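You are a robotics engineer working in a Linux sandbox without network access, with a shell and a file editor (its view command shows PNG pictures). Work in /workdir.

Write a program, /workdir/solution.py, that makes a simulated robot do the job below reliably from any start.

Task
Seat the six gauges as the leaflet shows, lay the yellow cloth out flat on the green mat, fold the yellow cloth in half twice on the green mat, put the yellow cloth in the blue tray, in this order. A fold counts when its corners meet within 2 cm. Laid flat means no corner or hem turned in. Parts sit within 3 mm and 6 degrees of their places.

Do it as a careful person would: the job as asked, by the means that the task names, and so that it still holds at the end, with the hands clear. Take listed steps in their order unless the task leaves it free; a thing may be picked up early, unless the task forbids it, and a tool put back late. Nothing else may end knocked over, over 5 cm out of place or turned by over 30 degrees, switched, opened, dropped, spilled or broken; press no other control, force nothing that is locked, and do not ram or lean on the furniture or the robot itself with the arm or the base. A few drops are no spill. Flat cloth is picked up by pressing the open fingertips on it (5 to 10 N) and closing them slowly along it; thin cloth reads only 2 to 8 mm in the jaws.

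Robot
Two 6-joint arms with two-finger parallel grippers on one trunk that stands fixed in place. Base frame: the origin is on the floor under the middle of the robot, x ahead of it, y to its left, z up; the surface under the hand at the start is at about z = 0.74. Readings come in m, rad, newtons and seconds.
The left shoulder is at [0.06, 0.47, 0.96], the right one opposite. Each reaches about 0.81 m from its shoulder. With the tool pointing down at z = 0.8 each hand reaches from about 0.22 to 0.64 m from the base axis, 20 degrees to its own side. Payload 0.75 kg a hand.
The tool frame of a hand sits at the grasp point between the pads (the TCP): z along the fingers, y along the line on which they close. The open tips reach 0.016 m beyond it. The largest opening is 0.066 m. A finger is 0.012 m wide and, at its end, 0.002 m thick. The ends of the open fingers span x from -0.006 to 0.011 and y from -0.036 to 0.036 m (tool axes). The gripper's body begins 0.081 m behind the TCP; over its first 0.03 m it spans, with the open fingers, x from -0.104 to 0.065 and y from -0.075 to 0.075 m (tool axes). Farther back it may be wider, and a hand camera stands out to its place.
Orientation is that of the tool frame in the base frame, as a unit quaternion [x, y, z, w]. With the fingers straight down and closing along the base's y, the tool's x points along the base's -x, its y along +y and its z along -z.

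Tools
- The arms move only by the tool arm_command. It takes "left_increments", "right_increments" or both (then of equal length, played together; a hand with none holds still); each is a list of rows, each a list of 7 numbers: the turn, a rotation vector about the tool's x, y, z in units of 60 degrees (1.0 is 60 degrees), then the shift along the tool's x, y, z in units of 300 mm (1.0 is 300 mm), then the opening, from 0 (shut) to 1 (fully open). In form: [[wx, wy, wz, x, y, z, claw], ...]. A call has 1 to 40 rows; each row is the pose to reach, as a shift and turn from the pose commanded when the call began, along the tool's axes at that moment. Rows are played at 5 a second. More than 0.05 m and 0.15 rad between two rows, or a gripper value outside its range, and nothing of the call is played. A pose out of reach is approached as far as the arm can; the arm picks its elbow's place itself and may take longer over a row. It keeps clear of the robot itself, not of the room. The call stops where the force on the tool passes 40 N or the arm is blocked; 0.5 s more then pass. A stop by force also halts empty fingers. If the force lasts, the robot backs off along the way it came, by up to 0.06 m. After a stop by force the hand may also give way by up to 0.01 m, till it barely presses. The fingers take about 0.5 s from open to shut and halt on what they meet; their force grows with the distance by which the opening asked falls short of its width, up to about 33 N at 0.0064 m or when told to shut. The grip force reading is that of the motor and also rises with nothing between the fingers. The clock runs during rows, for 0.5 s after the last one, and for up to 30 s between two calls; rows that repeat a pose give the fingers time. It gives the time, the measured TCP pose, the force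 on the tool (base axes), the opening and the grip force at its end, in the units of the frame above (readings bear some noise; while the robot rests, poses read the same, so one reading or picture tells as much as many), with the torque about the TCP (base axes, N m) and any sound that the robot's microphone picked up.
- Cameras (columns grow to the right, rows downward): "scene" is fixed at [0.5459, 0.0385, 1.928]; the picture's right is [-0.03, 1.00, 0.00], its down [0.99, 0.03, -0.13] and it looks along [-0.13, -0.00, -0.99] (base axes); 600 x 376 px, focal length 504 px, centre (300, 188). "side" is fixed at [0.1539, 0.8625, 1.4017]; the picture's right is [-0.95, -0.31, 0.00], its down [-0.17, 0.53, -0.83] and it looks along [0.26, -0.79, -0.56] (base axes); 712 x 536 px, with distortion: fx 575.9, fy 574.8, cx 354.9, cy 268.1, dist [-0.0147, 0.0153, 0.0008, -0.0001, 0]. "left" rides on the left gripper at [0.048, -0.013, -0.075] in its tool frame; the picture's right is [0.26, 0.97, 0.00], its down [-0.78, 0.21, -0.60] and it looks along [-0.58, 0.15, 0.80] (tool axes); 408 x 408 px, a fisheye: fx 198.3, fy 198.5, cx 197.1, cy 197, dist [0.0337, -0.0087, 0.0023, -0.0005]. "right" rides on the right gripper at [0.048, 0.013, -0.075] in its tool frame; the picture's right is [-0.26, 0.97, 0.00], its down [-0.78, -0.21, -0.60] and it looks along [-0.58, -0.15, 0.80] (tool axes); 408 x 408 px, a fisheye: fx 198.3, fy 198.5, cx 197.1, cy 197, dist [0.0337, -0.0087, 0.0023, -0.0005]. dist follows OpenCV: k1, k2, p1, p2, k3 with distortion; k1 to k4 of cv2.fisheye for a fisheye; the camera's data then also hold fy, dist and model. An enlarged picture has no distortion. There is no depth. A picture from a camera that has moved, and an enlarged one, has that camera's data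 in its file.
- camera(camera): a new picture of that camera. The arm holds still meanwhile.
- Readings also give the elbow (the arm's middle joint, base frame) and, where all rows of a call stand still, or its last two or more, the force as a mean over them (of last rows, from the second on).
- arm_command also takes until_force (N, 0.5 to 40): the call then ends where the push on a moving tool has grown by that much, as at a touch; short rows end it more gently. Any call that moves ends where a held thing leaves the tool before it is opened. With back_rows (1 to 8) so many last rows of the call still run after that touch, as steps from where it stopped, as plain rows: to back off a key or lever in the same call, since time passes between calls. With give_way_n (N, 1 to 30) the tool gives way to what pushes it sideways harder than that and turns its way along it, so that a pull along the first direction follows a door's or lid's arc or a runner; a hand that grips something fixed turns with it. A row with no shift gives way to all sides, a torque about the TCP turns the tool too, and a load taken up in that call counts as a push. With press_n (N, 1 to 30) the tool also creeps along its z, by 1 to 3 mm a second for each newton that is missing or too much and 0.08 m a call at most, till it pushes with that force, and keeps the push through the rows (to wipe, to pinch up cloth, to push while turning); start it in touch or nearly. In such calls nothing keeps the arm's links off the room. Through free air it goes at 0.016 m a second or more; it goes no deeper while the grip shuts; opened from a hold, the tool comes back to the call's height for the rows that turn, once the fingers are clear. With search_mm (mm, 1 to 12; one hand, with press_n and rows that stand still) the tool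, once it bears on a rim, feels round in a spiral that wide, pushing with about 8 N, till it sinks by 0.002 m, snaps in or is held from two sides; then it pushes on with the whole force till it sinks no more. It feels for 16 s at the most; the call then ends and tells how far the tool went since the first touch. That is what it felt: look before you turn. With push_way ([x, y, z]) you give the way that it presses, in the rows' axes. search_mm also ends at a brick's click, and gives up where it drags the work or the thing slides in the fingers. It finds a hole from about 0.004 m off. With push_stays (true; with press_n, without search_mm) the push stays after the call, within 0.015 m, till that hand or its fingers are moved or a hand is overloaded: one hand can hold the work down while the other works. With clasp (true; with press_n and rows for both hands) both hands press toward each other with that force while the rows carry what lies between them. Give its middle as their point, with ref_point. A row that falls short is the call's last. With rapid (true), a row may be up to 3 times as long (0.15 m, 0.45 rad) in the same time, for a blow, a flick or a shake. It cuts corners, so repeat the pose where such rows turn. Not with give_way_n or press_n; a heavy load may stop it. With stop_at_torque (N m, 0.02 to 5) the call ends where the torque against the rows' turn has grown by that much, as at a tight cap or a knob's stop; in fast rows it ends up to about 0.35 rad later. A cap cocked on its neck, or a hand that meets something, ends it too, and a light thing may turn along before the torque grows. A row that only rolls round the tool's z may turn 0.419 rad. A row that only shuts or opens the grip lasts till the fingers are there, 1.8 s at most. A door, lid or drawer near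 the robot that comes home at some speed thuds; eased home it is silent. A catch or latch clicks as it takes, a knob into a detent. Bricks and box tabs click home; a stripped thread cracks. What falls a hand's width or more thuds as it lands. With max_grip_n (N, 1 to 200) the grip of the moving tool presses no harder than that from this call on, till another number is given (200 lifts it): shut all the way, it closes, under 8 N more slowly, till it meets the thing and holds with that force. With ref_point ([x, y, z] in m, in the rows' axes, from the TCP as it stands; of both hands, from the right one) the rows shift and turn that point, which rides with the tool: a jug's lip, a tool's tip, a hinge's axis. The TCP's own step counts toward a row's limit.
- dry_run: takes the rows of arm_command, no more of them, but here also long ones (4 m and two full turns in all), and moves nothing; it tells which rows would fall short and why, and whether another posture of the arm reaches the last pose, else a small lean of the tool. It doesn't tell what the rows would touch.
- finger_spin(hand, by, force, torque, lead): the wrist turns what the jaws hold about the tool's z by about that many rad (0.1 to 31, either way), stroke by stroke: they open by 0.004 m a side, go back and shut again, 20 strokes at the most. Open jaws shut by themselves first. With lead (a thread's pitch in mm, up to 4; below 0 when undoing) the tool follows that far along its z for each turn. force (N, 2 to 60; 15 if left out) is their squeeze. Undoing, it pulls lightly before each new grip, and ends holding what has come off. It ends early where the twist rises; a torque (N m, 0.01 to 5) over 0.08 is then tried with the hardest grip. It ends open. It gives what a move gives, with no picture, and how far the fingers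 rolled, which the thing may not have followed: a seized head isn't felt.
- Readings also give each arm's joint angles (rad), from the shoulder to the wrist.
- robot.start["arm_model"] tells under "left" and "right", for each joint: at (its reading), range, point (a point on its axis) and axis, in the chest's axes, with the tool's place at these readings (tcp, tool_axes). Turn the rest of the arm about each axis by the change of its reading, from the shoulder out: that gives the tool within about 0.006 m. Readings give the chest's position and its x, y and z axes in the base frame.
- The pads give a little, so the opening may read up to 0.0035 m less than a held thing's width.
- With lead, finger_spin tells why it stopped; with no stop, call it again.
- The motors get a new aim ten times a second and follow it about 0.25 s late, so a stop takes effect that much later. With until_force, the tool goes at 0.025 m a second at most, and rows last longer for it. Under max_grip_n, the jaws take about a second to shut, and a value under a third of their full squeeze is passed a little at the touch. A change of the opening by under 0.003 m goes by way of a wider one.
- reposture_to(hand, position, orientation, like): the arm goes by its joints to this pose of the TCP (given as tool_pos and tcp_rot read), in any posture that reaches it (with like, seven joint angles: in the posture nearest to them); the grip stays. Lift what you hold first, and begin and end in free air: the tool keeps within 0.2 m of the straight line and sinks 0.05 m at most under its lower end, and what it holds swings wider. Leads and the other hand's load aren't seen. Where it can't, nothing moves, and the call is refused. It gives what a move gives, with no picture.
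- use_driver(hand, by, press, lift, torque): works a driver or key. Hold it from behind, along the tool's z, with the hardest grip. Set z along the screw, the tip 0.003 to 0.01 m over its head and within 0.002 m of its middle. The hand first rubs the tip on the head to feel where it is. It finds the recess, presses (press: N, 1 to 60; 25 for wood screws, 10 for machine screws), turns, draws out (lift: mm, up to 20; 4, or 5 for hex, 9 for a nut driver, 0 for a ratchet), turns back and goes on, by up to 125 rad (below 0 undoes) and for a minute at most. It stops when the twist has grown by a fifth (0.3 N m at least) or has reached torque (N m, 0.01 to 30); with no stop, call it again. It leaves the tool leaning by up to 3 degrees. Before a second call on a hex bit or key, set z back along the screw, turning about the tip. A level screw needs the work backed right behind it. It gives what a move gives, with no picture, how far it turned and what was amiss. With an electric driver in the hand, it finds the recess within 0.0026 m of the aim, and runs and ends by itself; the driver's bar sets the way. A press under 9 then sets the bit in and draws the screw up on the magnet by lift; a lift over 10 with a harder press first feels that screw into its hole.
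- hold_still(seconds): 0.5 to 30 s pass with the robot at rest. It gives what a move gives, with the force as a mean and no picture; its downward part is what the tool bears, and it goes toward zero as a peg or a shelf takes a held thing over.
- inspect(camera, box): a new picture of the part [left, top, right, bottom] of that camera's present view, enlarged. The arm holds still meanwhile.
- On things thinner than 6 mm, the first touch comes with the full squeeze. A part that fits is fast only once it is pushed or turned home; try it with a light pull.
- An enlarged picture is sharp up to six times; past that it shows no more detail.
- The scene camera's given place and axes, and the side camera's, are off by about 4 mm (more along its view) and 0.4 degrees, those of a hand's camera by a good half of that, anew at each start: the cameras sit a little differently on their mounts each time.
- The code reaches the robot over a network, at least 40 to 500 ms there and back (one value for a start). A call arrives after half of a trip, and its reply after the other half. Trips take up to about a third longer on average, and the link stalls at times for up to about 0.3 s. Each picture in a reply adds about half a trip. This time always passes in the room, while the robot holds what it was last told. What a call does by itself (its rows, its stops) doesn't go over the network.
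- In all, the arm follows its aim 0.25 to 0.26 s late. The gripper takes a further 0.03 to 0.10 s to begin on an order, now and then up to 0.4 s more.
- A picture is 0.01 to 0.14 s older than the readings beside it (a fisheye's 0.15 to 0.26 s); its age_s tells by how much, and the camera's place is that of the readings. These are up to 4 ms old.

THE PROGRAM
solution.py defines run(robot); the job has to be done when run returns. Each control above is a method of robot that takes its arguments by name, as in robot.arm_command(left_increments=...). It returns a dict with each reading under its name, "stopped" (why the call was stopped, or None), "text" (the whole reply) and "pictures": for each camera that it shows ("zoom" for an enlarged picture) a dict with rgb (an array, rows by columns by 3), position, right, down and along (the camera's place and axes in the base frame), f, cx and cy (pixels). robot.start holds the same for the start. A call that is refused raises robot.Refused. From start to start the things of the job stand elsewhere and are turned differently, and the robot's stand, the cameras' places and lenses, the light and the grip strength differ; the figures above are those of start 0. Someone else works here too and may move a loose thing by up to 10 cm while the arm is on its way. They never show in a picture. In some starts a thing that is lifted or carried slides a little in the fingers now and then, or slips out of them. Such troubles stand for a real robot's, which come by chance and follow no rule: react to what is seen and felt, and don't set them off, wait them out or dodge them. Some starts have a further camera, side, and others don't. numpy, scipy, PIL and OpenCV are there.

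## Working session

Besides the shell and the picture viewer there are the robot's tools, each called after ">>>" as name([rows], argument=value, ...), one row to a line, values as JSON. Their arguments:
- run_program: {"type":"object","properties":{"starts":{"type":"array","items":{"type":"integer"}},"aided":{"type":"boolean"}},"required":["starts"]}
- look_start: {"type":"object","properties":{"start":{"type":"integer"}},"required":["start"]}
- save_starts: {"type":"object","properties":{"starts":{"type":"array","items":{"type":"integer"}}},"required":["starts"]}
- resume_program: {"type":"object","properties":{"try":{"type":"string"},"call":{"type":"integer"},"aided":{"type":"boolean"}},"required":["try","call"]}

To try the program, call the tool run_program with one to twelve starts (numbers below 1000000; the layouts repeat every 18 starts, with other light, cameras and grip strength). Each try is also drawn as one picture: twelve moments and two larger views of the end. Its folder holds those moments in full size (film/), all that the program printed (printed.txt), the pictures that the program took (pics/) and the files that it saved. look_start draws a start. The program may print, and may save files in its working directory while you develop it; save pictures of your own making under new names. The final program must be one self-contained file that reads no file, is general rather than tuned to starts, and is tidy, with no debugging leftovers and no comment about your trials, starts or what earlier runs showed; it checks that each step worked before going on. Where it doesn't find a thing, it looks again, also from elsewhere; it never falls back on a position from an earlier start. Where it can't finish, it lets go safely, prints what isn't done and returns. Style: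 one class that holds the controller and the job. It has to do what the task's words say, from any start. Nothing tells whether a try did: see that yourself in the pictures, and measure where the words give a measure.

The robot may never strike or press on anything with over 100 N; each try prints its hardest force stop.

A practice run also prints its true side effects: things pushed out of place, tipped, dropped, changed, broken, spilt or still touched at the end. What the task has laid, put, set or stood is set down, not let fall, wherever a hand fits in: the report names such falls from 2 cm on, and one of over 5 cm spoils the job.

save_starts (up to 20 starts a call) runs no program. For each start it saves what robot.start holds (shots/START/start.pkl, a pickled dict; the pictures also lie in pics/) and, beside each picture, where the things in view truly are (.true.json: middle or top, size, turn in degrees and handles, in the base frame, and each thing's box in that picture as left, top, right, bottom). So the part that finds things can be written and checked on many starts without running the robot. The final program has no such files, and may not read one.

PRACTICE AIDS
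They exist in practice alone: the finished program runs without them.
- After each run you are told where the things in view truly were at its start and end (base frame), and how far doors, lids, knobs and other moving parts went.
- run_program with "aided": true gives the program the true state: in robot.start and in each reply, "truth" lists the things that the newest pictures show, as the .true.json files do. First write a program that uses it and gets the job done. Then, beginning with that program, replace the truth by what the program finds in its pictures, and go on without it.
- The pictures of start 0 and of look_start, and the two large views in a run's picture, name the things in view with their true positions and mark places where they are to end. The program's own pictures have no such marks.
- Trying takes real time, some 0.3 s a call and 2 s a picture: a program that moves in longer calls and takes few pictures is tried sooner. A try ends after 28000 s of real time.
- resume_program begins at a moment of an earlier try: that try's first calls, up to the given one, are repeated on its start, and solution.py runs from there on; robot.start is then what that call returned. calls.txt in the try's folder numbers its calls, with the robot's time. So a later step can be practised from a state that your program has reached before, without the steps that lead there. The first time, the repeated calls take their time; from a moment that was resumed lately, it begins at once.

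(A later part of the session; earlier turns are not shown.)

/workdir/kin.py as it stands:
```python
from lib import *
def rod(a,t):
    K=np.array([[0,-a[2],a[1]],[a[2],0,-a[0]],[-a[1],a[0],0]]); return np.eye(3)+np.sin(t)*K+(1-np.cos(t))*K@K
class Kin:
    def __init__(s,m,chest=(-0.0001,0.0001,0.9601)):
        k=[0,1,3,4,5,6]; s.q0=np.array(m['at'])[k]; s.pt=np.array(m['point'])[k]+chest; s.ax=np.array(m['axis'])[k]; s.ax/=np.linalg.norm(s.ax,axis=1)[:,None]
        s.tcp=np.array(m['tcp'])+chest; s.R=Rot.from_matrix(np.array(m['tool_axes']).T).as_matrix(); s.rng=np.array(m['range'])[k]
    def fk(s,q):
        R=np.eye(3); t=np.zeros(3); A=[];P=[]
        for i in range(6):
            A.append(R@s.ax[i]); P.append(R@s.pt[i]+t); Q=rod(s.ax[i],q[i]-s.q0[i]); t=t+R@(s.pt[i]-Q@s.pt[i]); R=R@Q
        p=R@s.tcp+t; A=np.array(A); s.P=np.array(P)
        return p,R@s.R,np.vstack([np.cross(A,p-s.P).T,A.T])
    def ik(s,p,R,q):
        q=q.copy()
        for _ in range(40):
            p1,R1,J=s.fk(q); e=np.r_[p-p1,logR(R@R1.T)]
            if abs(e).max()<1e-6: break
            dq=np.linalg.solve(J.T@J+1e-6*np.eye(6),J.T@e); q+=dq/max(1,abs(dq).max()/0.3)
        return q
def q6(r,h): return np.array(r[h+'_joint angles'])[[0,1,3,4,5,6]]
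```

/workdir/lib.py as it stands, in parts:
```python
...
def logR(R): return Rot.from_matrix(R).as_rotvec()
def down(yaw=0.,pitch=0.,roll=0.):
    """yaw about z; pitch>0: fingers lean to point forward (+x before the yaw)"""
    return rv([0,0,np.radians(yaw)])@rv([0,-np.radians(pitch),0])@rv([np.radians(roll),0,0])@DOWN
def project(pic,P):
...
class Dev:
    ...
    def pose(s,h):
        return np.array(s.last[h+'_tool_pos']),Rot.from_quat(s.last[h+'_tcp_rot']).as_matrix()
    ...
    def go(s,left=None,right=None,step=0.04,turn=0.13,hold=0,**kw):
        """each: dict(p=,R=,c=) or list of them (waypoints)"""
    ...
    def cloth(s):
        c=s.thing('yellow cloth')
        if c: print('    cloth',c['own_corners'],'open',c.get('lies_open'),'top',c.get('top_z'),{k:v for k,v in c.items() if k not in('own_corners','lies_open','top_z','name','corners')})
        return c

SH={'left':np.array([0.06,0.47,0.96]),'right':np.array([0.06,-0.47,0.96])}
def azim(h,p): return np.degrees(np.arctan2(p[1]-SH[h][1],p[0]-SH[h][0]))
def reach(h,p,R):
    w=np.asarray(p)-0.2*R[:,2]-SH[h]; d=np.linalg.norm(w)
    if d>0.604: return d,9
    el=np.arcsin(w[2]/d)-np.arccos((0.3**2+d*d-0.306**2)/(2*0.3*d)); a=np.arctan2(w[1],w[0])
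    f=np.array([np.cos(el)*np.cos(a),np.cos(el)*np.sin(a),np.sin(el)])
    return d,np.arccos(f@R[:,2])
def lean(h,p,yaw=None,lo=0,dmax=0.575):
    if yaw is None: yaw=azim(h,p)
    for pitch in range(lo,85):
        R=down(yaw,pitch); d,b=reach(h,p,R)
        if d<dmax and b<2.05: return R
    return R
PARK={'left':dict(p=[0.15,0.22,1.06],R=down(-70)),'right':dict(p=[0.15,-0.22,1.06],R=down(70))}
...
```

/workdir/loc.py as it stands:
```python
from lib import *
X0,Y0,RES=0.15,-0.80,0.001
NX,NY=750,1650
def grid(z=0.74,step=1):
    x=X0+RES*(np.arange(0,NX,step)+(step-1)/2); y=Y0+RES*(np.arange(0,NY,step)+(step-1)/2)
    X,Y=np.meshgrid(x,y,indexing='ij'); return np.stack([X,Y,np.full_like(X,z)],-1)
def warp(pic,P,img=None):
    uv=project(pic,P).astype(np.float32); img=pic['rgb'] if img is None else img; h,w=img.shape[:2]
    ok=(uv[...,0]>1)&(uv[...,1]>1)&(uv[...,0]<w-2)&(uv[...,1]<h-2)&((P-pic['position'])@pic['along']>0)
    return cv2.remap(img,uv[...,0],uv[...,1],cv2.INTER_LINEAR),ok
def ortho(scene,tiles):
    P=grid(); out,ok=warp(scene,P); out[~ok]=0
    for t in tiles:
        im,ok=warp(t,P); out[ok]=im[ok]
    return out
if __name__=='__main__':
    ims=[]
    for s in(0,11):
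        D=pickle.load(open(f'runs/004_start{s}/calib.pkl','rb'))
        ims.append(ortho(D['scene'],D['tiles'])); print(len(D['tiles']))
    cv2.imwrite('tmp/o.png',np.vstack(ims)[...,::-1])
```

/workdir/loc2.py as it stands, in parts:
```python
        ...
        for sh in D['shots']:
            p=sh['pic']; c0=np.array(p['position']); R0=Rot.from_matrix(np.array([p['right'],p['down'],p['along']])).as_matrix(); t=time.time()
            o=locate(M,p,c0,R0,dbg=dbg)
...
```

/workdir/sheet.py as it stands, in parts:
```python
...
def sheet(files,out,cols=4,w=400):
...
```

```bash
cd /workdir; cat > solution.py <<'EOF'
import sys; sys.path.insert(0,'/workdir')
from kin import *
def run(robot):
    sys.stdout=open('out.txt','w')
    d=Dev(robot); K={h:Kin(robot.start['arm_model'][h]) for h in SH}; rng=np.random.default_rng(int(1e4*robot.start['left_tool_pos'][0]))
    for h in SH: d.cmd[h]=(d.cmd[h][0],K[h].R)
    data=[]
    for k in range(14):
        P={h:np.array([rng.uniform(0.33,0.65),s*rng.uniform(0.15,0.45),rng.uniform(0.92,0.98)]) for h,s in(('left',1),('right',-1))}
        R={h:lean(h,P[h],azim(h,P[h])+rng.uniform(-15,15),lo=int(rng.uniform(0,25)),dmax=0.55) for h in P}
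        for j in range(4):
            if j: P={h:P[h]+rng.normal(0,0.012,3)*[.7,.7,1.3] for h in P}
            q0={h:K[h].ik(*d.pose(h),q6(d.last,h)) for h in P}
            d.go(**{h:dict(p=P[h],R=R[h]) for h in P},hold=2,step=0.03)
            for h in P:
                q=K[h].ik(*d.pose(h),q6(d.last,h)); qc=K[h].ik(*d.cmd[h],q); data.append(dict(h=h,j=j,q0=q0[h],q=q,qc=qc,F=d.last[h+'_ft_force'],T=d.last[h+'_torque']))
    pickle.dump(dict(data=data,model=robot.start['arm_model']),open('lag.pkl','wb'))
    if abs(robot.start['left_tool_pos'][0]-0.3292)<1e-4:
      d.go(right=PARK['right'],left=dict(p=[0.35,0.2,0.95],R=down(-40)))
      p0,R0=d.cmd['left']
      for y in(0.45,0.1,-0.1):
        for yaw in(-90,-60,-30,0,30):
          o=f'y {y} yaw {yaw}:'
          for pitch in(0,20,35):
            R=down(yaw,pitch); xs=[0.40,0.37,0.34,0.31,0.28,0.25]
            rows=[[*(logR(R0.T@R)/(np.pi/3)).tolist(),*(R0.T@(np.array([x,y,0.757])-p0)/0.3).tolist(),1.] for x in xs]
            t=robot.dry_run(left_increments=rows)['text']
            o+=f'\n     p{pitch} d={reach("left",[0.4,y,0.757],R)[0]:.2f} '+t[:150]
          print(o)
EOF
```

```text
(no output)
```

>>> run_program(starts=[0,7], aided=true)

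```text
start 0: the program ran to its end; ended at 114 s after 102 calls; force stops 0; side effects: none; picture: runs/006_start0/film.png
truly, at the start (base frame, m): green plug gauge middle [0.396, 0.455, 0.778], turned 117.0 degrees; orange plug gauge middle [0.449, 0.182, 0.778], turned -88.0 degrees; blue plug gauge middle [0.429, 0.287, 0.778], turned 132.0 degrees; black plug gauge middle [0.367, 0.279, 0.778], turned -102.0 degrees; small ring gauge middle [0.382, 0.208, 0.748], turned -111.0 degrees; large ring gauge middle [0.416, 0.368, 0.75], turned -20.0 degrees; yellow cloth middle [0.371, -0.418, 0.763], its own corners [[0.286, -0.414, 0.754], [0.326, -0.487, 0.742], [0.335, -0.472, 0.775], [0.435, -0.321, 0.741]], 20% lying open; green mat top [0.461, -0.03, 0.743], turned 90.0 degrees; cloth tray top [0.586, -0.365, 0.744], turned -90.0 degrees; gauge stand middle [0.536, 0.305, 0.762], turned -90.0 degrees
truly, at the end (base frame, m): green plug gauge middle [0.396, 0.455, 0.778], turned 117.0 degrees; orange plug gauge middle [0.449, 0.182, 0.778], turned -88.0 degrees; blue plug gauge middle [0.429, 0.287, 0.778], turned 132.0 degrees; black plug gauge middle [0.367, 0.279, 0.778], turned -102.0 degrees; small ring gauge middle [0.382, 0.208, 0.748], turned -111.0 degrees; large ring gauge middle [0.416, 0.368, 0.75], turned -20.0 degrees; yellow cloth middle [0.371, -0.418, 0.763], its own corners [[0.286, -0.414, 0.754], [0.326, -0.487, 0.742], [0.335, -0.472, 0.775], [0.435, -0.321, 0.741]], 20% lying open; green mat top [0.461, -0.03, 0.743], turned 90.0 degrees; cloth tray top [0.586, -0.365, 0.744], turned -90.0 degrees; gauge stand middle [0.536, 0.305, 0.762], turned -90.0 degrees; knurled spindle nut middle [0.506, 0.54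, 0.749], turned -90.0 degrees

start 7: the program ran to its end; ended at 101 s after 56 calls; force stops 0; side effects: none; picture: runs/006_start7/film.png
truly, at the start (base frame, m): green plug gauge middle [0.484, 0.467, 0.778], turned 177.0 degrees; orange plug gauge middle [0.368, 0.253, 0.778], turned -34.0 degrees; blue plug gauge middle [0.544, 0.392, 0.778], turned 83.0 degrees; black plug gauge middle [0.435, 0.273, 0.778], turned -10.0 degrees; small ring gauge middle [0.456, 0.35, 0.748], turned 23.0 degrees; large ring gauge middle [0.429, 0.206, 0.75], turned -86.0 degrees; yellow cloth middle [0.392, -0.421, 0.762], its own corners [[0.32, -0.421, 0.77], [0.367, -0.497, 0.742], [0.356, -0.473, 0.777], [0.414, -0.316, 0.741]], 20% lying open; green mat top [0.511, -0.08, 0.743], turned 90.0 degrees; cloth tray top [0.636, -0.415, 0.744], turned -90.0 degrees; gauge stand middle [0.586, 0.255, 0.762], turned -90.0 degrees
truly, at the end (base frame, m): green plug gauge middle [0.484, 0.467, 0.778], turned 177.0 degrees; orange plug gauge middle [0.368, 0.253, 0.778], turned -34.0 degrees; blue plug gauge middle [0.544, 0.392, 0.778], turned 83.0 degrees; black plug gauge middle [0.435, 0.273, 0.778], turned -10.0 degrees; small ring gauge middle [0.456, 0.35, 0.748], turned 23.0 degrees; large ring gauge middle [0.429, 0.206, 0.75], turned -86.0 degrees; yellow cloth middle [0.392, -0.421, 0.762], its own corners [[0.32, -0.421, 0.77], [0.367, -0.497, 0.742], [0.356, -0.473, 0.777], [0.414, -0.316, 0.741]], 20% lying open; green mat top [0.511, -0.08, 0.743], turned 90.0 degrees; cloth tray top [0.636, -0.415, 0.744], turned -90.0 degrees; gauge stand middle [0.586, 0.255, 0.762], turned -90.0 degrees; knurled spindle nut middle [0.556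, 0.49, 0.749], turned -90.0 degrees; blue tray middle [0.636, -0.415, 0.755], turned -90.0 degrees; leaflet middle [0.83, -0.065, 0.873], turned -87.0 degrees; spindle housing middle [0.608, 0.569, 0.773], turned -97.0 degrees; encoder disc middle [0.513, 0.576, 0.746], turned -86.0 degrees; ball bearing middle [0.416, 0.572, 0.746], turned -91.0 degrees
```

```bash
cd /workdir; cat runs/006_start7/out.txt; sed 's/left hand would fall short://; s/short by.*//; s/left hand//' runs/006_start0/out.txt | tr -s ' ' | tr -d '\n' | sed 's/y \([-0]\)/\ny \1/g' | cut -c1-330
cat > fit2.py <<'EOF'
from kin import *
for s in(0,7):
  D=pickle.load(open(f'runs/006_start{s}/lag.pkl','rb'))
  for h in SH:
    K=Kin(D['model'][h]); rows=[r for r in D['data'] if r['h']==h]; o=''
    for j in range(6):
        X=[];Y=[]
        for r in rows:
            dq=r['q'][j]-r['q0'][j]; p,R,J=K.fk(r['q']); g=-J[2,j] if j in(1,2,4) else 0; sg=np.sign(dq)
            if abs(dq)>0.008: X.append([1,sg,g,sg*abs(g),sg*(r['j']==0)]); Y.append(1e3*(r['qc']-r['q'])[j])
        X=np.array(X);Y=np.array(Y); w=np.linalg.solve(X.T@X+np.diag([0,0,.02,.02,0])+1e-6*np.eye(5),X.T@Y); o+=f' j{j+1} {w.round(0).astype(int)} sd{(Y-X@w).std():.1f}'
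    print(s,h[0],' '.join(o.split()))
EOF
python3 fit2.py
```

```text
y 0.45 yaw -90: p0 d=0.34 every row is in reach p20 d=0.34 every row is in reach p35 d=0.36 every row is in reach
y 0.45 yaw -60: p0 d=0.34 every row is in reach p20 d=0.31 row 6 (row 6: the arm would meet the robot's body;  p35 d=0.30 row 6 (row 6: the arm would meet the robot's body; 
y 0.45 yaw -30: p0 d=0.34 every row is in reach p20 d=0.28 row 6 (row 6: the arm would meet the robot's body;  p35 d=0.25 row 4, 5, 6 (row 4: joint 6 at its end (1 is at the shoulder); 
y 0.45 yaw 0: p0 d=0.34 every row is in reach p20 d=0.27 row 2, 3, 4, 5, 6 (row 2: the arm can't take that pose from this posture;  p35 d=0.23 row 1, 2, 3, 4, 5, 6 (row 1: the arm can't take that pose from this posture; 
y 0.45 yaw 30: p0 d=0.34 every row is in reach p20 d=0.29 every row is in reach p35 d=0.26 row 5, 6 (row 5: joint 6 at its end (1 is at the shoulder); 
y 0.1 yaw -90: p0 d=0.50 every row is in reach p20 d=0.45 every row is in reach p35 d=0.43 every row is in reach
y 0.1 yaw -60: p0 d=0.50 every row is in reach p20 d=0.44 row 6 (row 6: the arm would meet the robot's body;  p35 d=0.39 row 6 (row 6: the arm would meet the robot's body; 
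y 0.1 yaw -30: p0 d=0.50 every row is in reach p20 d=0.44 row 6 (row 6: the arm would meet the robot's body;  p35 d=0.40 row 6 (row 6: the arm would meet the robot's body; 
y 0.1 yaw 0: p0 d=0.50 every row is in reach p20 d=0.46 row 6 (row 6: the arm would meet the robot's body;  p35 d=0.43 row 6 (row 6: the arm would meet the robot's body; 
y 0.1 yaw 30: p0 d=0.50 every row is in reach p20 d=0.49 every row is in reach p35 d=0.49 row 6 (row 6: the arm would meet the robot's body; 
y -0.1 yaw -90: p0 d=0.66 row 1, 2, 3, 4, 5 (row 1: joint 2 at its end (1 is at the shoulder);  p20 d=0.61 row 1 (row 1: joint 2 at its end (1 is at the shoulder);  p35 d=0.57 every row is in reach
y -0.1 yaw -60: p0 d=0.66 row 1, 2, 3, 4, 5 (row 1: joint 2 at its end (1 is at the shoulder);  p20 d=0.60 row 6 (row 6: the arm would meet the robot's body;  p35 d=0.55 row 6 (row 6: the arm would meet the robot's body; 
y -0.1 yaw -30: p0 d=0.66 row 1, 2, 3, 4, 5 (row 1: joint 2 at its end (1 is at the shoulder);  p20 d=0.61 row 1, 6 (row 1: joint 2 at its end (1 is at the shoulder);  p35 d=0.57 row 6 (row 6: the arm would meet the robot's body; 
y -0.1 yaw 0: p0 d=0.66 row 1, 2, 3, 4, 5 (row 1: joint 2 at its end (1 is at the shoulder);  p20 d=0.63 row 1, 2, 3, 6 (row 1: joint 2 at its end (1 is at the shoulder);  p35 d=0.61 row 1, 2, 3, 6 (row 1: joint 2 at its end (1 is at the shoulder); 
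y -0.1 yaw 30: p0 d=0.66 row 1, 2, 3, 4, 5 (row 1: joint 2 at its end (1 is at the shoulder);  p20 d=0.67 row 1, 2, 3, 4, 5, 6 (row 1: joint 2 at its end (1 is at the shoulder);  p35 d=0.67 row 1, 2, 3, 4, 5, 6 (row 1: joint 2 at its end (1 is at the shoulder); 
0 l j1 [2 2 0 0 0] sd2.5 j2 [ 11 2 -42 33 -2] sd4.2 j3 [-14 4 38 11 -2] sd7.2 j4 [-11 -1 0 0 0] sd3.8 j5 [ 1 5 -49 -28 0] sd3.9 j6 [5 2 0 0 0] sd4.0
0 r j1 [ 1 4 0 0 -1] sd2.4 j2 [ 12 7 -41 25 -2] sd6.3 j3 [-10 13 23 -4 -4] sd6.1 j4 [-9 4 0 0 -3] sd3.5 j5 [ 1 6 -67 -3 -2] sd3.3 j6 [4 5 0 0 0] sd4.4
7 l j1 [3 2 0 0 0] sd2.1 j2 [ 16 4 -50 26 0] sd3.2 j3 [ -8 17 16 -28 -1] sd4.1 j4 [-13 -1 0 0 4] sd4.5 j5 [ 2 4 -39 -7 1] sd3.0 j6 [5 3 0 0 0] sd4.0
7 r j1 [ 2 2 0 0 -2] sd2.0 j2 [ 8 13 -29 4 -1] sd6.9 j3 [ -4 16 -3 -27 2] sd4.7 j4 [-10 -3 0 0 4] sd4.5 j5 [ 1 5 -4 -27 0] sd4.4 j6 [6 2 0 0 2] sd5.1
```

```bash
cd /workdir; cat > col.py <<'EOF'
from loc import *
import json
def col(pic,x,y,rx,ry,z=0.74,q=50):
    g=np.stack(np.meshgrid(np.linspace(x-rx,x+rx,30),np.linspace(y-ry,y+ry,30),[z]),-1)[:,:,0]
    im,ok=warp(pic,g); p=im[ok].astype(float); return p
for s in range(18):
    S=pickle.load(open(f'shots/{s}/start.pkl','rb')); T={t['name']:t for t in json.load(open(f'shots/{s}/pics/000_scene.true.json'))['things']}
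    m=T['green mat']['top']; o=f'{s:2d}'
    for c in('scene','left','right'):
        pic=S['pictures'][c]; o+=' | '
        for name,a,f in(('mat',(m[0],m[1],.15,.15),lambda p:p[:,1]>1.15*p[:,0]),('wood',(m[0]-.08,m[1]+(.33 if c!='right' else -.25),.1,.1),lambda p:(p[:,0]>1.1*p[:,1])&(p[:,2]>.45*p[:,1])&(p[:,1]>80)),('cloth',(*T['yellow cloth']['centre'][:2],.06,.06),lambda p:p[:,2]<.5*p[:,1])):
            if c=='left' and name=='cloth': continue
            p=col(pic,*a); p=p[f(p)]
            o+=' '+(','.join('%3d'%v for v in np.median(p,0)) if len(p)>10 else '     -     ')
    print(o)
EOF
python3 col.py
python3 -c "
import cv2,numpy as np
ims=[cv2.resize(cv2.imread(f'shots/{i}/pics/000_left.png')[90:250,60:340],None,fx=1.4,fy=1.4) for i in range(12)]
cv2.imwrite('tmp/sheet.png',np.vstack([np.hstack(ims[r*4:r*4+4]) for r in range(3)]))"
```

```text
 0 |   75,113, 94 180,150,125 165,132, 52 |   89,133,109 209,173,134 |   87,135,111 208,173,132 199,162, 65
 1 |  101,153,125 239,202,163 231,190, 73 |   82,125,109 191,158,129 |   81,128,104 180,151,113 192,160, 61
 2 |   93,136,107 197,161,124 199,158, 57 |   85,128,100 207,173,129 |   87,128, 98 191,152,110 189,149, 52
 3 |   93,138,111 218,183,148 180,143, 56 |   95,147,123 215,185,147 |  114,180,151 221,193,123 223,194, 79
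 4 |  110,152,118 251,208,163 211,161, 59 |  113,150,113 235,185,135 |  129,181,144 251,210,152 201,158, 63
 5 |   72,113, 92 157,133,100 183,154, 56 |   74,116, 94 164,140,109 |   74,121, 99 156,135, 97 162,138, 53
 6 |  105,159,135 238,204,170 249,211, 83 |   93,146,127 225,195,161 |  111,179,161 235,209,176 230,196, 81
 7 |   80,117, 90 189,153,117 197,154, 56 |   76,115, 92 180,149,111 |   98,150,122 215,179,133 199,164, 62
 8 |   98,150,117 230,200,155 234,199, 73 |   85,133,104 197,171,125 |  112,171,136 232,195,139 253,218, 82
 9 |   93,141,115 228,197,157 165,134, 53 |   99,146,118 227,188,142 |  105,158,129 240,201,153 173,138, 54
10 |   82,127,100 205,178,142 177,146, 53 |   86,129,104 199,163,123 |   78,118, 94 175,142,100 189,151, 56
11 |   70,107, 85 158,133,100 169,137, 48 |   73,112, 97 173,147,118 |   72,109, 86 146,117, 83 142,112, 40
12 |   81,126,106 202,176,148 181,150, 57 |   76,112, 91 185,151,118 |  101,153,129 220,183,139 217,178, 73
13 |   77,118, 93 175,150,118 165,134, 52 |   89,129,100 205,165,118 |   80,135,110 157,140,102 178,159, 60
14 |  109,156,122 250,208,156 231,186, 69 |  109,150,115 252,202,149 |  115,166,132 220,179,128 222,178, 68
15 |  100,153,122 229,205,165 221,186, 73 |  104,154,119 236,200,148 |   95,141,107 194,157,108 169,132, 50
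16 |   80,119, 93 190,156,117 200,161, 57 |   75,117, 95 182,154,114 |   68,107, 87 155,130, 94 165,137, 53
17 |   80,124, 97 190,160,122 186,152, 58 |  104,155,121 240,198,144 |  104,163,131 213,180,130 199,169, 73
```

View /workdir/tmp/sheet.png

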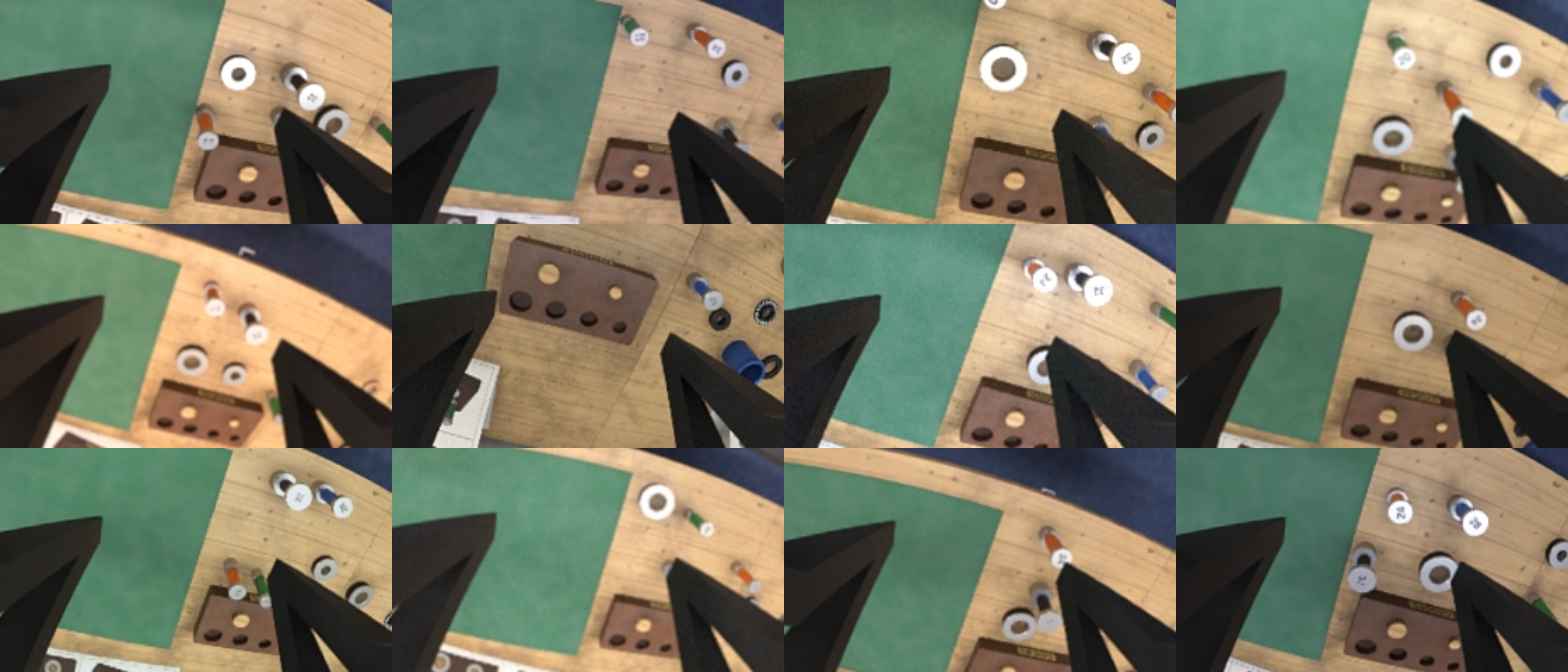

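```bash
cd /workdir; cat > fit3.py <<'EOF'
from kin import *
from loc import *
for s in(0,7):
  D=pickle.load(open(f'runs/006_start{s}/lag.pkl','rb'))
  for h in SH:
    K=Kin(D['model'][h]); rows=[r for r in D['data'] if r['h']==h]
    tau=np.array([K.fk(r['q'])[2].T@np.r_[r['F'],r['T']] for r in rows]); lag=np.array([r['qc']-r['q'] for r in rows]); o=''
    for j in range(6):
        a=np.polyfit(lag[:,j],-tau[:,j],1); o+=f' j{j+1} k={a[0]:.0f} c={a[1]:.2f} r={np.corrcoef(lag[:,j],-tau[:,j])[0,1]:.2f} sd={tau[:,j].std():.2f}'
    print(s,h,o)
    X=np.array([np.linalg.solve(K.fk(r['q'])[2].T,np.diag(r['qc']-r['q']))[:3] for r in rows]).reshape(-1,6); F=-np.array([r['F'] for r in rows]).ravel()
    w=np.linalg.lstsq(X,F,rcond=None)[0]; print('     ',w.round(0),(F-X@w).std(),F.std())
for s in (0,11,4):
  D=pickle.load(open(f'runs/004_start{s}/calib.pkl','rb')); P=grid()
  for off in (0,0.5):
    sc=dict(D['scene']); sc['cx']-=off; sc['cy']-=off; a,_=warp(sc,P); o=[]
    for t in D['tiles'][1:4]:
        t=dict(t); t['cx']-=off; t['cy']-=off; b,ok=warp(t,P); ys,xs=np.nonzero(ok); cy,cx=int(ys.mean()),int(xs.mean()); sl=np.s_[max(cy-100,0):cy+100,max(cx-100,0):cx+100]
        g=lambda i:cv2.GaussianBlur(i[sl][...,0].astype(np.float32),(0,0),2)
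        W=cv2.findTransformECC(g(a),g(b),np.eye(2,3,dtype=np.float32),cv2.MOTION_TRANSLATION)[1]; o.append(W[:,2].round(2))
    print(s,off,o)
EOF
python3 fit3.py
python3 -c "
import cv2,numpy as np,pickle
from lib import *
ims=[]
for h,s in (('left',0),('left',4),('right',0),('right',4)):
  D=pickle.load(open(f'runs/004_start{s}/calib.pkl','rb')); sh=[x for x in D['shots'] if x['h']==h][0]; p=np.array(sh['r'][h+'_tool_pos']); R=Rot.from_quat(sh['r'][h+'_tcp_rot']).as_matrix()
  im=cv2.resize(sh['pic']['rgb'],None,fx=3,fy=3,interpolation=cv2.INTER_CUBIC)
  for y in(-.033,.033):
    for x in(-.006,0,.006,.011):
      u=project(sh['pic'],p+R@[x,y,.016])*3; cv2.circle(im,tuple(u.astype(int)),2,(255,0,255),-1)
  ims.append(im[360:640,200:1000])
cv2.imwrite('tmp/sheet.png',np.vstack([np.hstack(ims[:2]),np.hstack(ims[2:])])[...,::-1])"
```

```text
0 left  j1 k=74 c=-0.25 r=0.60 sd=0.44 j2 k=-18 c=-0.88 r=-0.16 sd=1.99 j3 k=330 c=0.05 r=0.66 sd=4.96 j4 k=6 c=0.08 r=0.17 sd=0.15 j5 k=-92 c=-0.33 r=-0.16 sd=3.34 j6 k=2 c=-0.01 r=0.22 sd=0.04
      [   9.   95.  136.  101. -256.  -24.] 6.952590854608713 10.750086599213494
0 right  j1 k=86 c=-0.11 r=0.63 sd=0.50 j2 k=-21 c=-1.09 r=-0.14 sd=2.35 j3 k=388 c=0.31 r=0.81 sd=5.49 j4 k=-7 c=-0.03 r=-0.21 sd=0.16 j5 k=-148 c=-0.84 r=-0.30 sd=3.43 j6 k=-0 c=0.00 r=-0.08 sd=0.04
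      [ 74. 151. 176. -33. -96.   3.] 5.125609169895345 11.435554026989466
7 left  j1 k=73 c=-0.19 r=0.56 sd=0.39 j2 k=1 c=-0.67 r=0.01 sd=1.89 j3 k=456 c=0.99 r=0.87 sd=4.45 j4 k=-1 c=-0.02 r=-0.05 sd=0.14 j5 k=-151 c=0.09 r=-0.29 sd=2.73 j6 k=1 c=-0.01 r=0.21 sd=0.03
      [ 51. 122. 197.   5. -36.  -7.] 3.366349717790093 8.710141786473754
7 right  j1 k=87 c=-0.12 r=0.57 sd=0.44 j2 k=16 c=-0.76 r=0.10 sd=2.17 j3 k=468 c=1.05 r=0.80 sd=5.04 j4 k=6 c=0.11 r=0.25 sd=0.14 j5 k=-95 c=-0.82 r=-0.20 sd=2.86 j6 k=1 c=0.01 r=0.16 sd=0.04
      [ 94. 136. 211. -69. -71.  -6.] 5.301290320234099 9.520779261222776
0 0 [array([0.71, 1.14], dtype=float32), array([0.97, 0.6 ], dtype=float32), array([0.93, 0.69], dtype=float32)]
0 0.5 [array([-0.  ,  0.45], dtype=float32), array([ 0.27, -0.1 ], dtype=float32), array([0.27, 0.04], dtype=float32)]
11 0 [array([-0.41,  2.61], dtype=float32), array([-0.07,  1.49], dtype=float32), array([-0.3,  1.2], dtype=float32)]
11 0.5 [array([-0.03,  0.3 ], dtype=float32), array([ 0.51, -0.48], dtype=float32), array([ 0.17, -0.72], dtype=float32)]
4 0 [array([ 0.15, -1.36], dtype=float32), array([-1.04, -0.88], dtype=float32), array([ 1.02, -2.01], dtype=float32)]
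4 0.5 [array([0.53, 0.3 ], dtype=float32), array([-0.65,  0.42], dtype=float32), array([ 1.27, -0.14], dtype=float32)]
```

View /workdir/tmp/sheet.png

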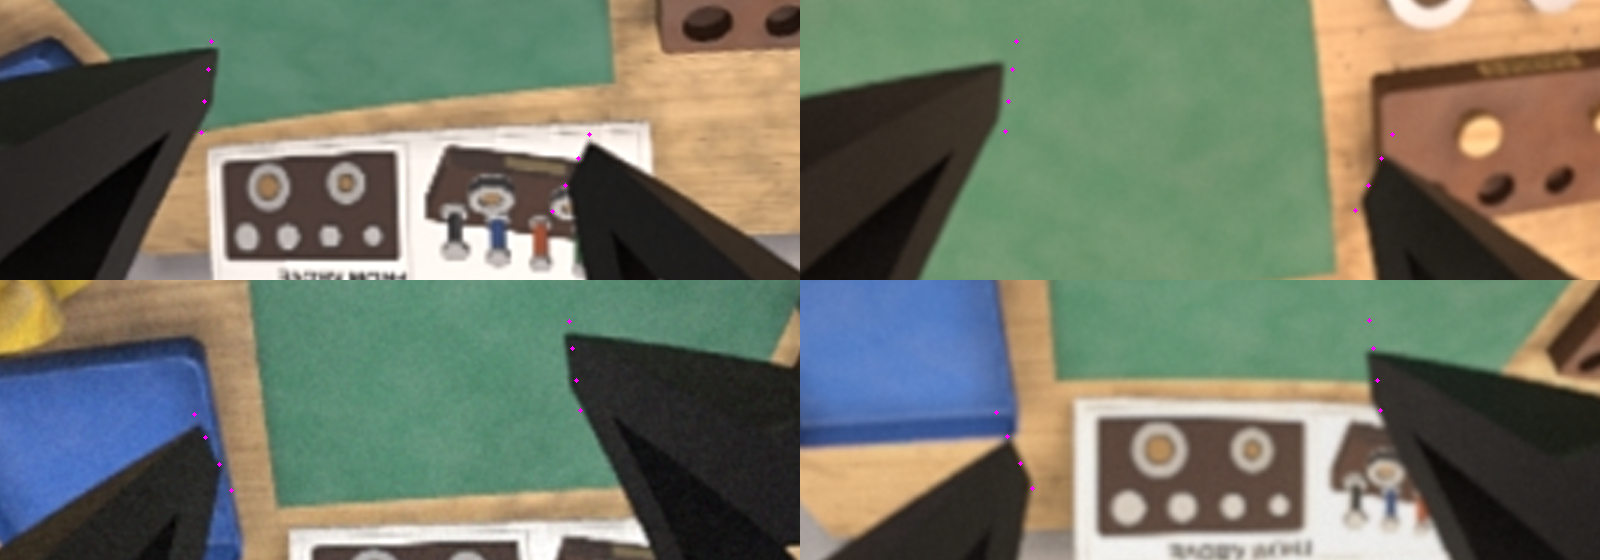

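```bash
mkdir -p /workdir/src; cd /workdir; cat > src/p0_head.py <<'EOF'
"""Seats six gauges in their stand, then spreads, folds and stows the yellow cloth.

The overhead camera makes a map of the bench. Each hand finds its true pose by matching its own
camera against that map, which also calibrates the arm. All places below are in the map's frame.
"""
import itertools

import cv2
import numpy as np
from scipy import ndimage, optimize
from scipy.spatial.transform import Rotation

HANDS = ("left", "right")
SIDE = {"left": 1.0, "right": -1.0}
UP = np.array([0.0, 0.0, 1.0])

TABLE_Z = 0.74
MAT_Z = 0.743
MAT_SIZE = np.array([0.38, 0.40])
MAT_COLOUR = np.array([85.0, 130.0, 104.0])
MAP_ORIGIN = np.array([0.15, -0.80])
MAP_SHAPE = (750, 1650)
MAP_STEP = 0.001

MAX_OPENING = 0.066
TIP_LENGTH = 0.016
TIP_CORNER = 0.0075
WRIST_LENGTH = 0.2
#CONSTANTS


class Trouble(Exception):
    """A step did not work out."""


def turn(vector):
    """Rotation matrix of a rotation vector."""
    return cv2.Rodrigues(np.asarray(vector, float))[0]


def turn_of(matrix):
    """Rotation vector of a rotation matrix."""
    return Rotation.from_matrix(matrix).as_rotvec()


def tool_axes(yaw, pitch=0.0):
    """Tool pointing down, its fingers leaning by pitch toward the heading yaw (degrees)."""
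    return turn(UP * np.radians(yaw)) @ turn([0, -np.radians(pitch), 0]) @ np.diag([-1.0, 1.0, -1.0])


def unit(vector):
    vector = np.asarray(vector, float)
    return vector / (np.linalg.norm(vector, axis=-1, keepdims=True) + 1e-12)


def length(vector):
    return np.linalg.norm(vector, axis=-1)


def heading(vector):
    return float(np.degrees(np.arctan2(vector[1], vector[0])))


def way(degrees):
    return np.array([np.cos(np.radians(degrees)), np.sin(np.radians(degrees))])


def wrap(degrees, period=360.0):
    return (degrees + period / 2) % period - period / 2


def at(xy, z):
    """Points in the plane, raised to the height z."""
    xy = np.asarray(xy, float)[..., :2]
    return np.concatenate([xy, np.broadcast_to(z, xy.shape[:-1])[..., None]], -1)


def disc(radius):
    return cv2.getStructuringElement(cv2.MORPH_ELLIPSE, (2 * radius + 1, 2 * radius + 1))


def blur(image, sigma):
    return cv2.GaussianBlur(image, (0, 0), sigma)


def largest_blob(mask):
    count, labels, stats, _ = cv2.connectedComponentsWithStats(mask.astype(np.uint8))
    return labels == 1 + stats[1:, 4].argmax() if count > 1 else np.zeros(mask.shape, bool)


def outline_of(mask):
    """The longest outer contour of a mask, as (row, column) points."""
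    contours = cv2.findContours(mask.astype(np.uint8), cv2.RETR_EXTERNAL, cv2.CHAIN_APPROX_NONE)[0]
    return max(contours, key=len)[:, 0, ::-1].astype(float)


class Job:
    """The controller of the two arms and the job that they do."""

EOF
cat > src/p1_arm.py <<'EOF'
    # ---------------------------------------------------------------- arms

    def __init__(self, robot):
        self.robot = robot
        self.reading = robot.start
        self.chain, self.aim, self.goal, self.claw = {}, {}, {}, {}
        self.joints, self.slide, self.bias = {}, {}, {}
        self.error, self.doubt, self.mount = {}, {}, {}
        self.gain, self.frames = {}, {}
        chest = np.array(robot.start["chest position"])
        used = [0, 1, 3, 4, 5, 6]
        for hand in HANDS:
            model = robot.start["arm_model"][hand]
            chain = self.chain[hand] = {
                "at": np.array(model["at"])[used], "range": np.array(model["range"])[used],
                "point": np.array(model["point"])[used] + chest, "axis": unit(np.array(model["axis"])[used]),
                "tcp": np.array(model["tcp"]) + chest,
                "axes": turn(turn_of(np.array(model["tool_axes"]).T))}
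            self.aim[hand] = self.goal[hand] = chain["tcp"], chain["axes"]
            self.claw[hand] = min(1.0, self.opening(hand) / MAX_OPENING)
            self.joints[hand] = chain["at"].copy()
            self.slide[hand], self.bias[hand] = np.zeros(6), np.zeros(6)
            self.error[hand] = np.zeros(18)
            self.doubt[hand] = np.diag(np.r_[0.02, 0.01, 0.015, 0.06, 0.025, 0.05, 0.012, 0.02, 0.02,
                                             [0.002] * 3, [0.006, 0.006, 0.03], [0.008, 0.008, 0.003]] ** 2)
            picture = self.wrap_picture(robot.start["pictures"][hand], hand)
            self.mount[hand] = {"shift": np.zeros(3), "turn": picture["axes"] @ chain["axes"],
                                "place": (picture["place"] - chain["tcp"]) @ chain["axes"]}
        #INIT

    def opening(self, hand):
        return self.reading[hand + "_gripper_width"]

    def forward(self, hand, joints):
        """Tool pose and Jacobian of the arm as its motors know it."""
        chain = self.chain[hand]
        rotation, shift, axes, points = np.eye(3), np.zeros(3), [], []
        for axis, point, angle in zip(chain["axis"], chain["point"], joints - chain["at"]):
            axes.append(rotation @ axis)
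            points.append(rotation @ point + shift)
            step = turn(axis * angle)
            shift = shift + rotation @ (point - step @ point)
            rotation = rotation @ step
        place, axes = rotation @ chain["tcp"] + shift, np.array(axes)
        return place, rotation @ chain["axes"], np.vstack([np.cross(axes, place - np.array(points)).T, axes.T])

    def true_forward(self, hand, joints):
        """The same, corrected by the calibration: joint offsets, sag, tool offset and base offset."""
        error = self.error[hand]
        bent = joints + error[:6]
        bent[[1, 2, 4]] -= error[6:9] * self.forward(hand, joints)[2][2, [1, 2, 4]]
        place, axes, jacobian = self.forward(hand, bent)
        return place + axes @ error[9:12] + error[15:], axes @ turn(error[12:15]), jacobian

    def inverse(self, hand, place, axes, joints, true=True):
        joints = joints.copy()
        for _ in range(40):
            now, now_axes, jacobian = (self.true_forward if true else self.forward)(hand, joints)
            miss = np.r_[place - now, turn_of(axes @ now_axes.T)]
            if np.abs(miss).max() < 3e-5:
                return joints
            step = np.linalg.solve(jacobian.T @ jacobian + 1e-6 * np.eye(6), jacobian.T @ miss)
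            joints += step / max(1.0, np.abs(step).max() / 0.3)
        raise Trouble(f"the {hand} hand cannot reach {np.round(place, 2)}")

    def read_joints(self, hand):
        """Joint angles, refined by the finer reading of the tool's pose."""
        rough = np.array(self.reading[hand + "_joint angles"])[[0, 1, 3, 4, 5, 6]]
        place, axes, jacobian = self.forward(hand, rough)
        miss = np.array(self.reading[hand + "_tool_pos"]) - place
        return rough + jacobian[:3].T @ np.linalg.solve(jacobian[:3] @ jacobian[:3].T + 1e-3 * np.eye(3), miss)

    def pose(self, hand):
        """Where the tool truly is."""
        return self.true_forward(hand, self.read_joints(hand))[:2]

    def learn_pose(self, hand, joints, place, axes, noise):
        """Kalman update of the calibration from one measured tool pose."""
        now, now_axes, jacobian = self.true_forward(hand, joints)
        effect = np.zeros((6, 18))
        effect[:, :6] = jacobian
        effect[:, 6:9] = -jacobian[:, [1, 2, 4]] * jacobian[2, [1, 2, 4]]
        effect[:3, 9:12] = effect[3:, 12:15] = now_axes
        effect[:3, 15:] = np.eye(3)
        doubt = self.doubt[hand] + effect.T @ effect * 1e-7
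        gain = doubt @ effect.T @ np.linalg.inv(effect @ doubt @ effect.T + noise)
        self.error[hand] = self.error[hand] + gain @ np.r_[place - now, turn_of(axes @ now_axes.T)]
        self.doubt[hand] = (np.eye(18) - gain @ effect) @ doubt

    def lag(self, hand, joints, slide):
        """How far each motor's aim must lead its joint to overcome weight and friction."""
        lever = -self.forward(hand, joints)[2][2]
        middle = np.array([2, 12 - 42 * lever[1], -9 + 20 * lever[2], -11, 1 - 45 * lever[4], 5])
        width = np.array([2.5, 4 + 27 * lever[1], 7.5, 0, 3.5, 2.5])
        return (middle + width * slide) * 1e-3 + self.bias[hand]

    def stretch(self, hand, place, axes):
        """Distance from shoulder to wrist, and the bend of the wrist, at a tool pose."""
        wrist = place - WRIST_LENGTH * axes[:, 2] - self.chain[hand]["point"][1]
        distance = length(wrist)
        slope = np.arcsin(wrist[2] / distance) - np.arccos(min(1.0, distance / 0.606))
        forearm = np.r_[np.cos(slope) * unit(wrist[:2]), np.sin(slope)]
        return distance, np.arccos(np.clip(forearm @ axes[:, 2], -1, 1))

    def bearing(self, hand, place):
        return heading(np.asarray(place)[:2] - self.chain[hand]["point"][1][:2])

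    def least_pitch(self, hand, place, yaw, limit=0.555, most=80):
        """The smallest lean with which a place is in easy reach, or None."""
        for pitch in range(most + 1):
            distance, bend = self.stretch(hand, place, tool_axes(yaw, pitch))
            if distance < limit and bend < 2.0:
                return pitch
        return None

    def easy_axes(self, hand, place, yaw=None, pitch=0):
        """A comfortable tool orientation for a place."""
        yaw = self.bearing(hand, place) if yaw is None else yaw
        least = self.least_pitch(hand, place, yaw)
        return tool_axes(yaw, max(pitch, 45 if least is None else least))

    def plan(self, routes, pace):
        """Cuts the hands' waypoints into equally many true poses with their openings."""
        paths = {hand: [] for hand in routes}
        now = {hand: (*self.goal[hand], self.claw[hand]) for hand in routes}
        for points in zip(*routes.values()):
            ends, rows = {}, 1
            for hand, point in zip(routes, points):
                place, axes, claw = now[hand]
                ends[hand] = (np.asarray(point.get("to", place), float) + point.get("by", 0.0),
                              point.get("axes", axes), point.get("claw", claw))
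                rows = max(rows, point.get("rows", 1), length(ends[hand][0] - place) / pace,
                           length(turn_of(axes.T @ ends[hand][1])) / min(0.13, 8 * pace))
            for hand in routes:
                (place, axes, claw), end = now[hand], ends[hand]
                spin = turn_of(axes.T @ end[1])
                for part in np.linspace(0, 1, int(np.ceil(rows - 1e-6)) + 1)[1:]:
                    paths[hand].append((place + part * (end[0] - place), axes @ turn(part * spin),
                                        claw + part * (end[2] - claw)))
            now = ends
        return paths

    def move(self, pace=0.035, rest=1, options=None, **routes):
        """Moves one or both hands through waypoints. A waypoint may give a place (to), a shift (by),
        an orientation (axes), an opening (claw) and a least number of rows."""
        routes = {hand: route if isinstance(route, list) else [route] for hand, route in routes.items()}
        paths, aims, ends = self.plan(routes, pace), {}, {}
        for hand, path in paths.items():
            joints, slide = self.joints[hand], self.slide[hand]
            aims[hand] = [(*self.aim[hand], self.claw[hand])]
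            for place, axes, claw in path:
                before, joints = joints, self.inverse(hand, place, axes, joints)
                slide = np.clip(slide + (joints - before) / 0.002, -1, 1)
                aims[hand].append((*self.forward(hand, joints + self.lag(hand, joints, slide))[:2], claw))
            ends[hand] = joints, slide, path[-1][:2]
        for hand in paths:
            self.joints[hand], self.slide[hand], self.goal[hand] = ends[hand]
        return self.play(aims, rest, options or {})

    def play(self, aims, rest, options):
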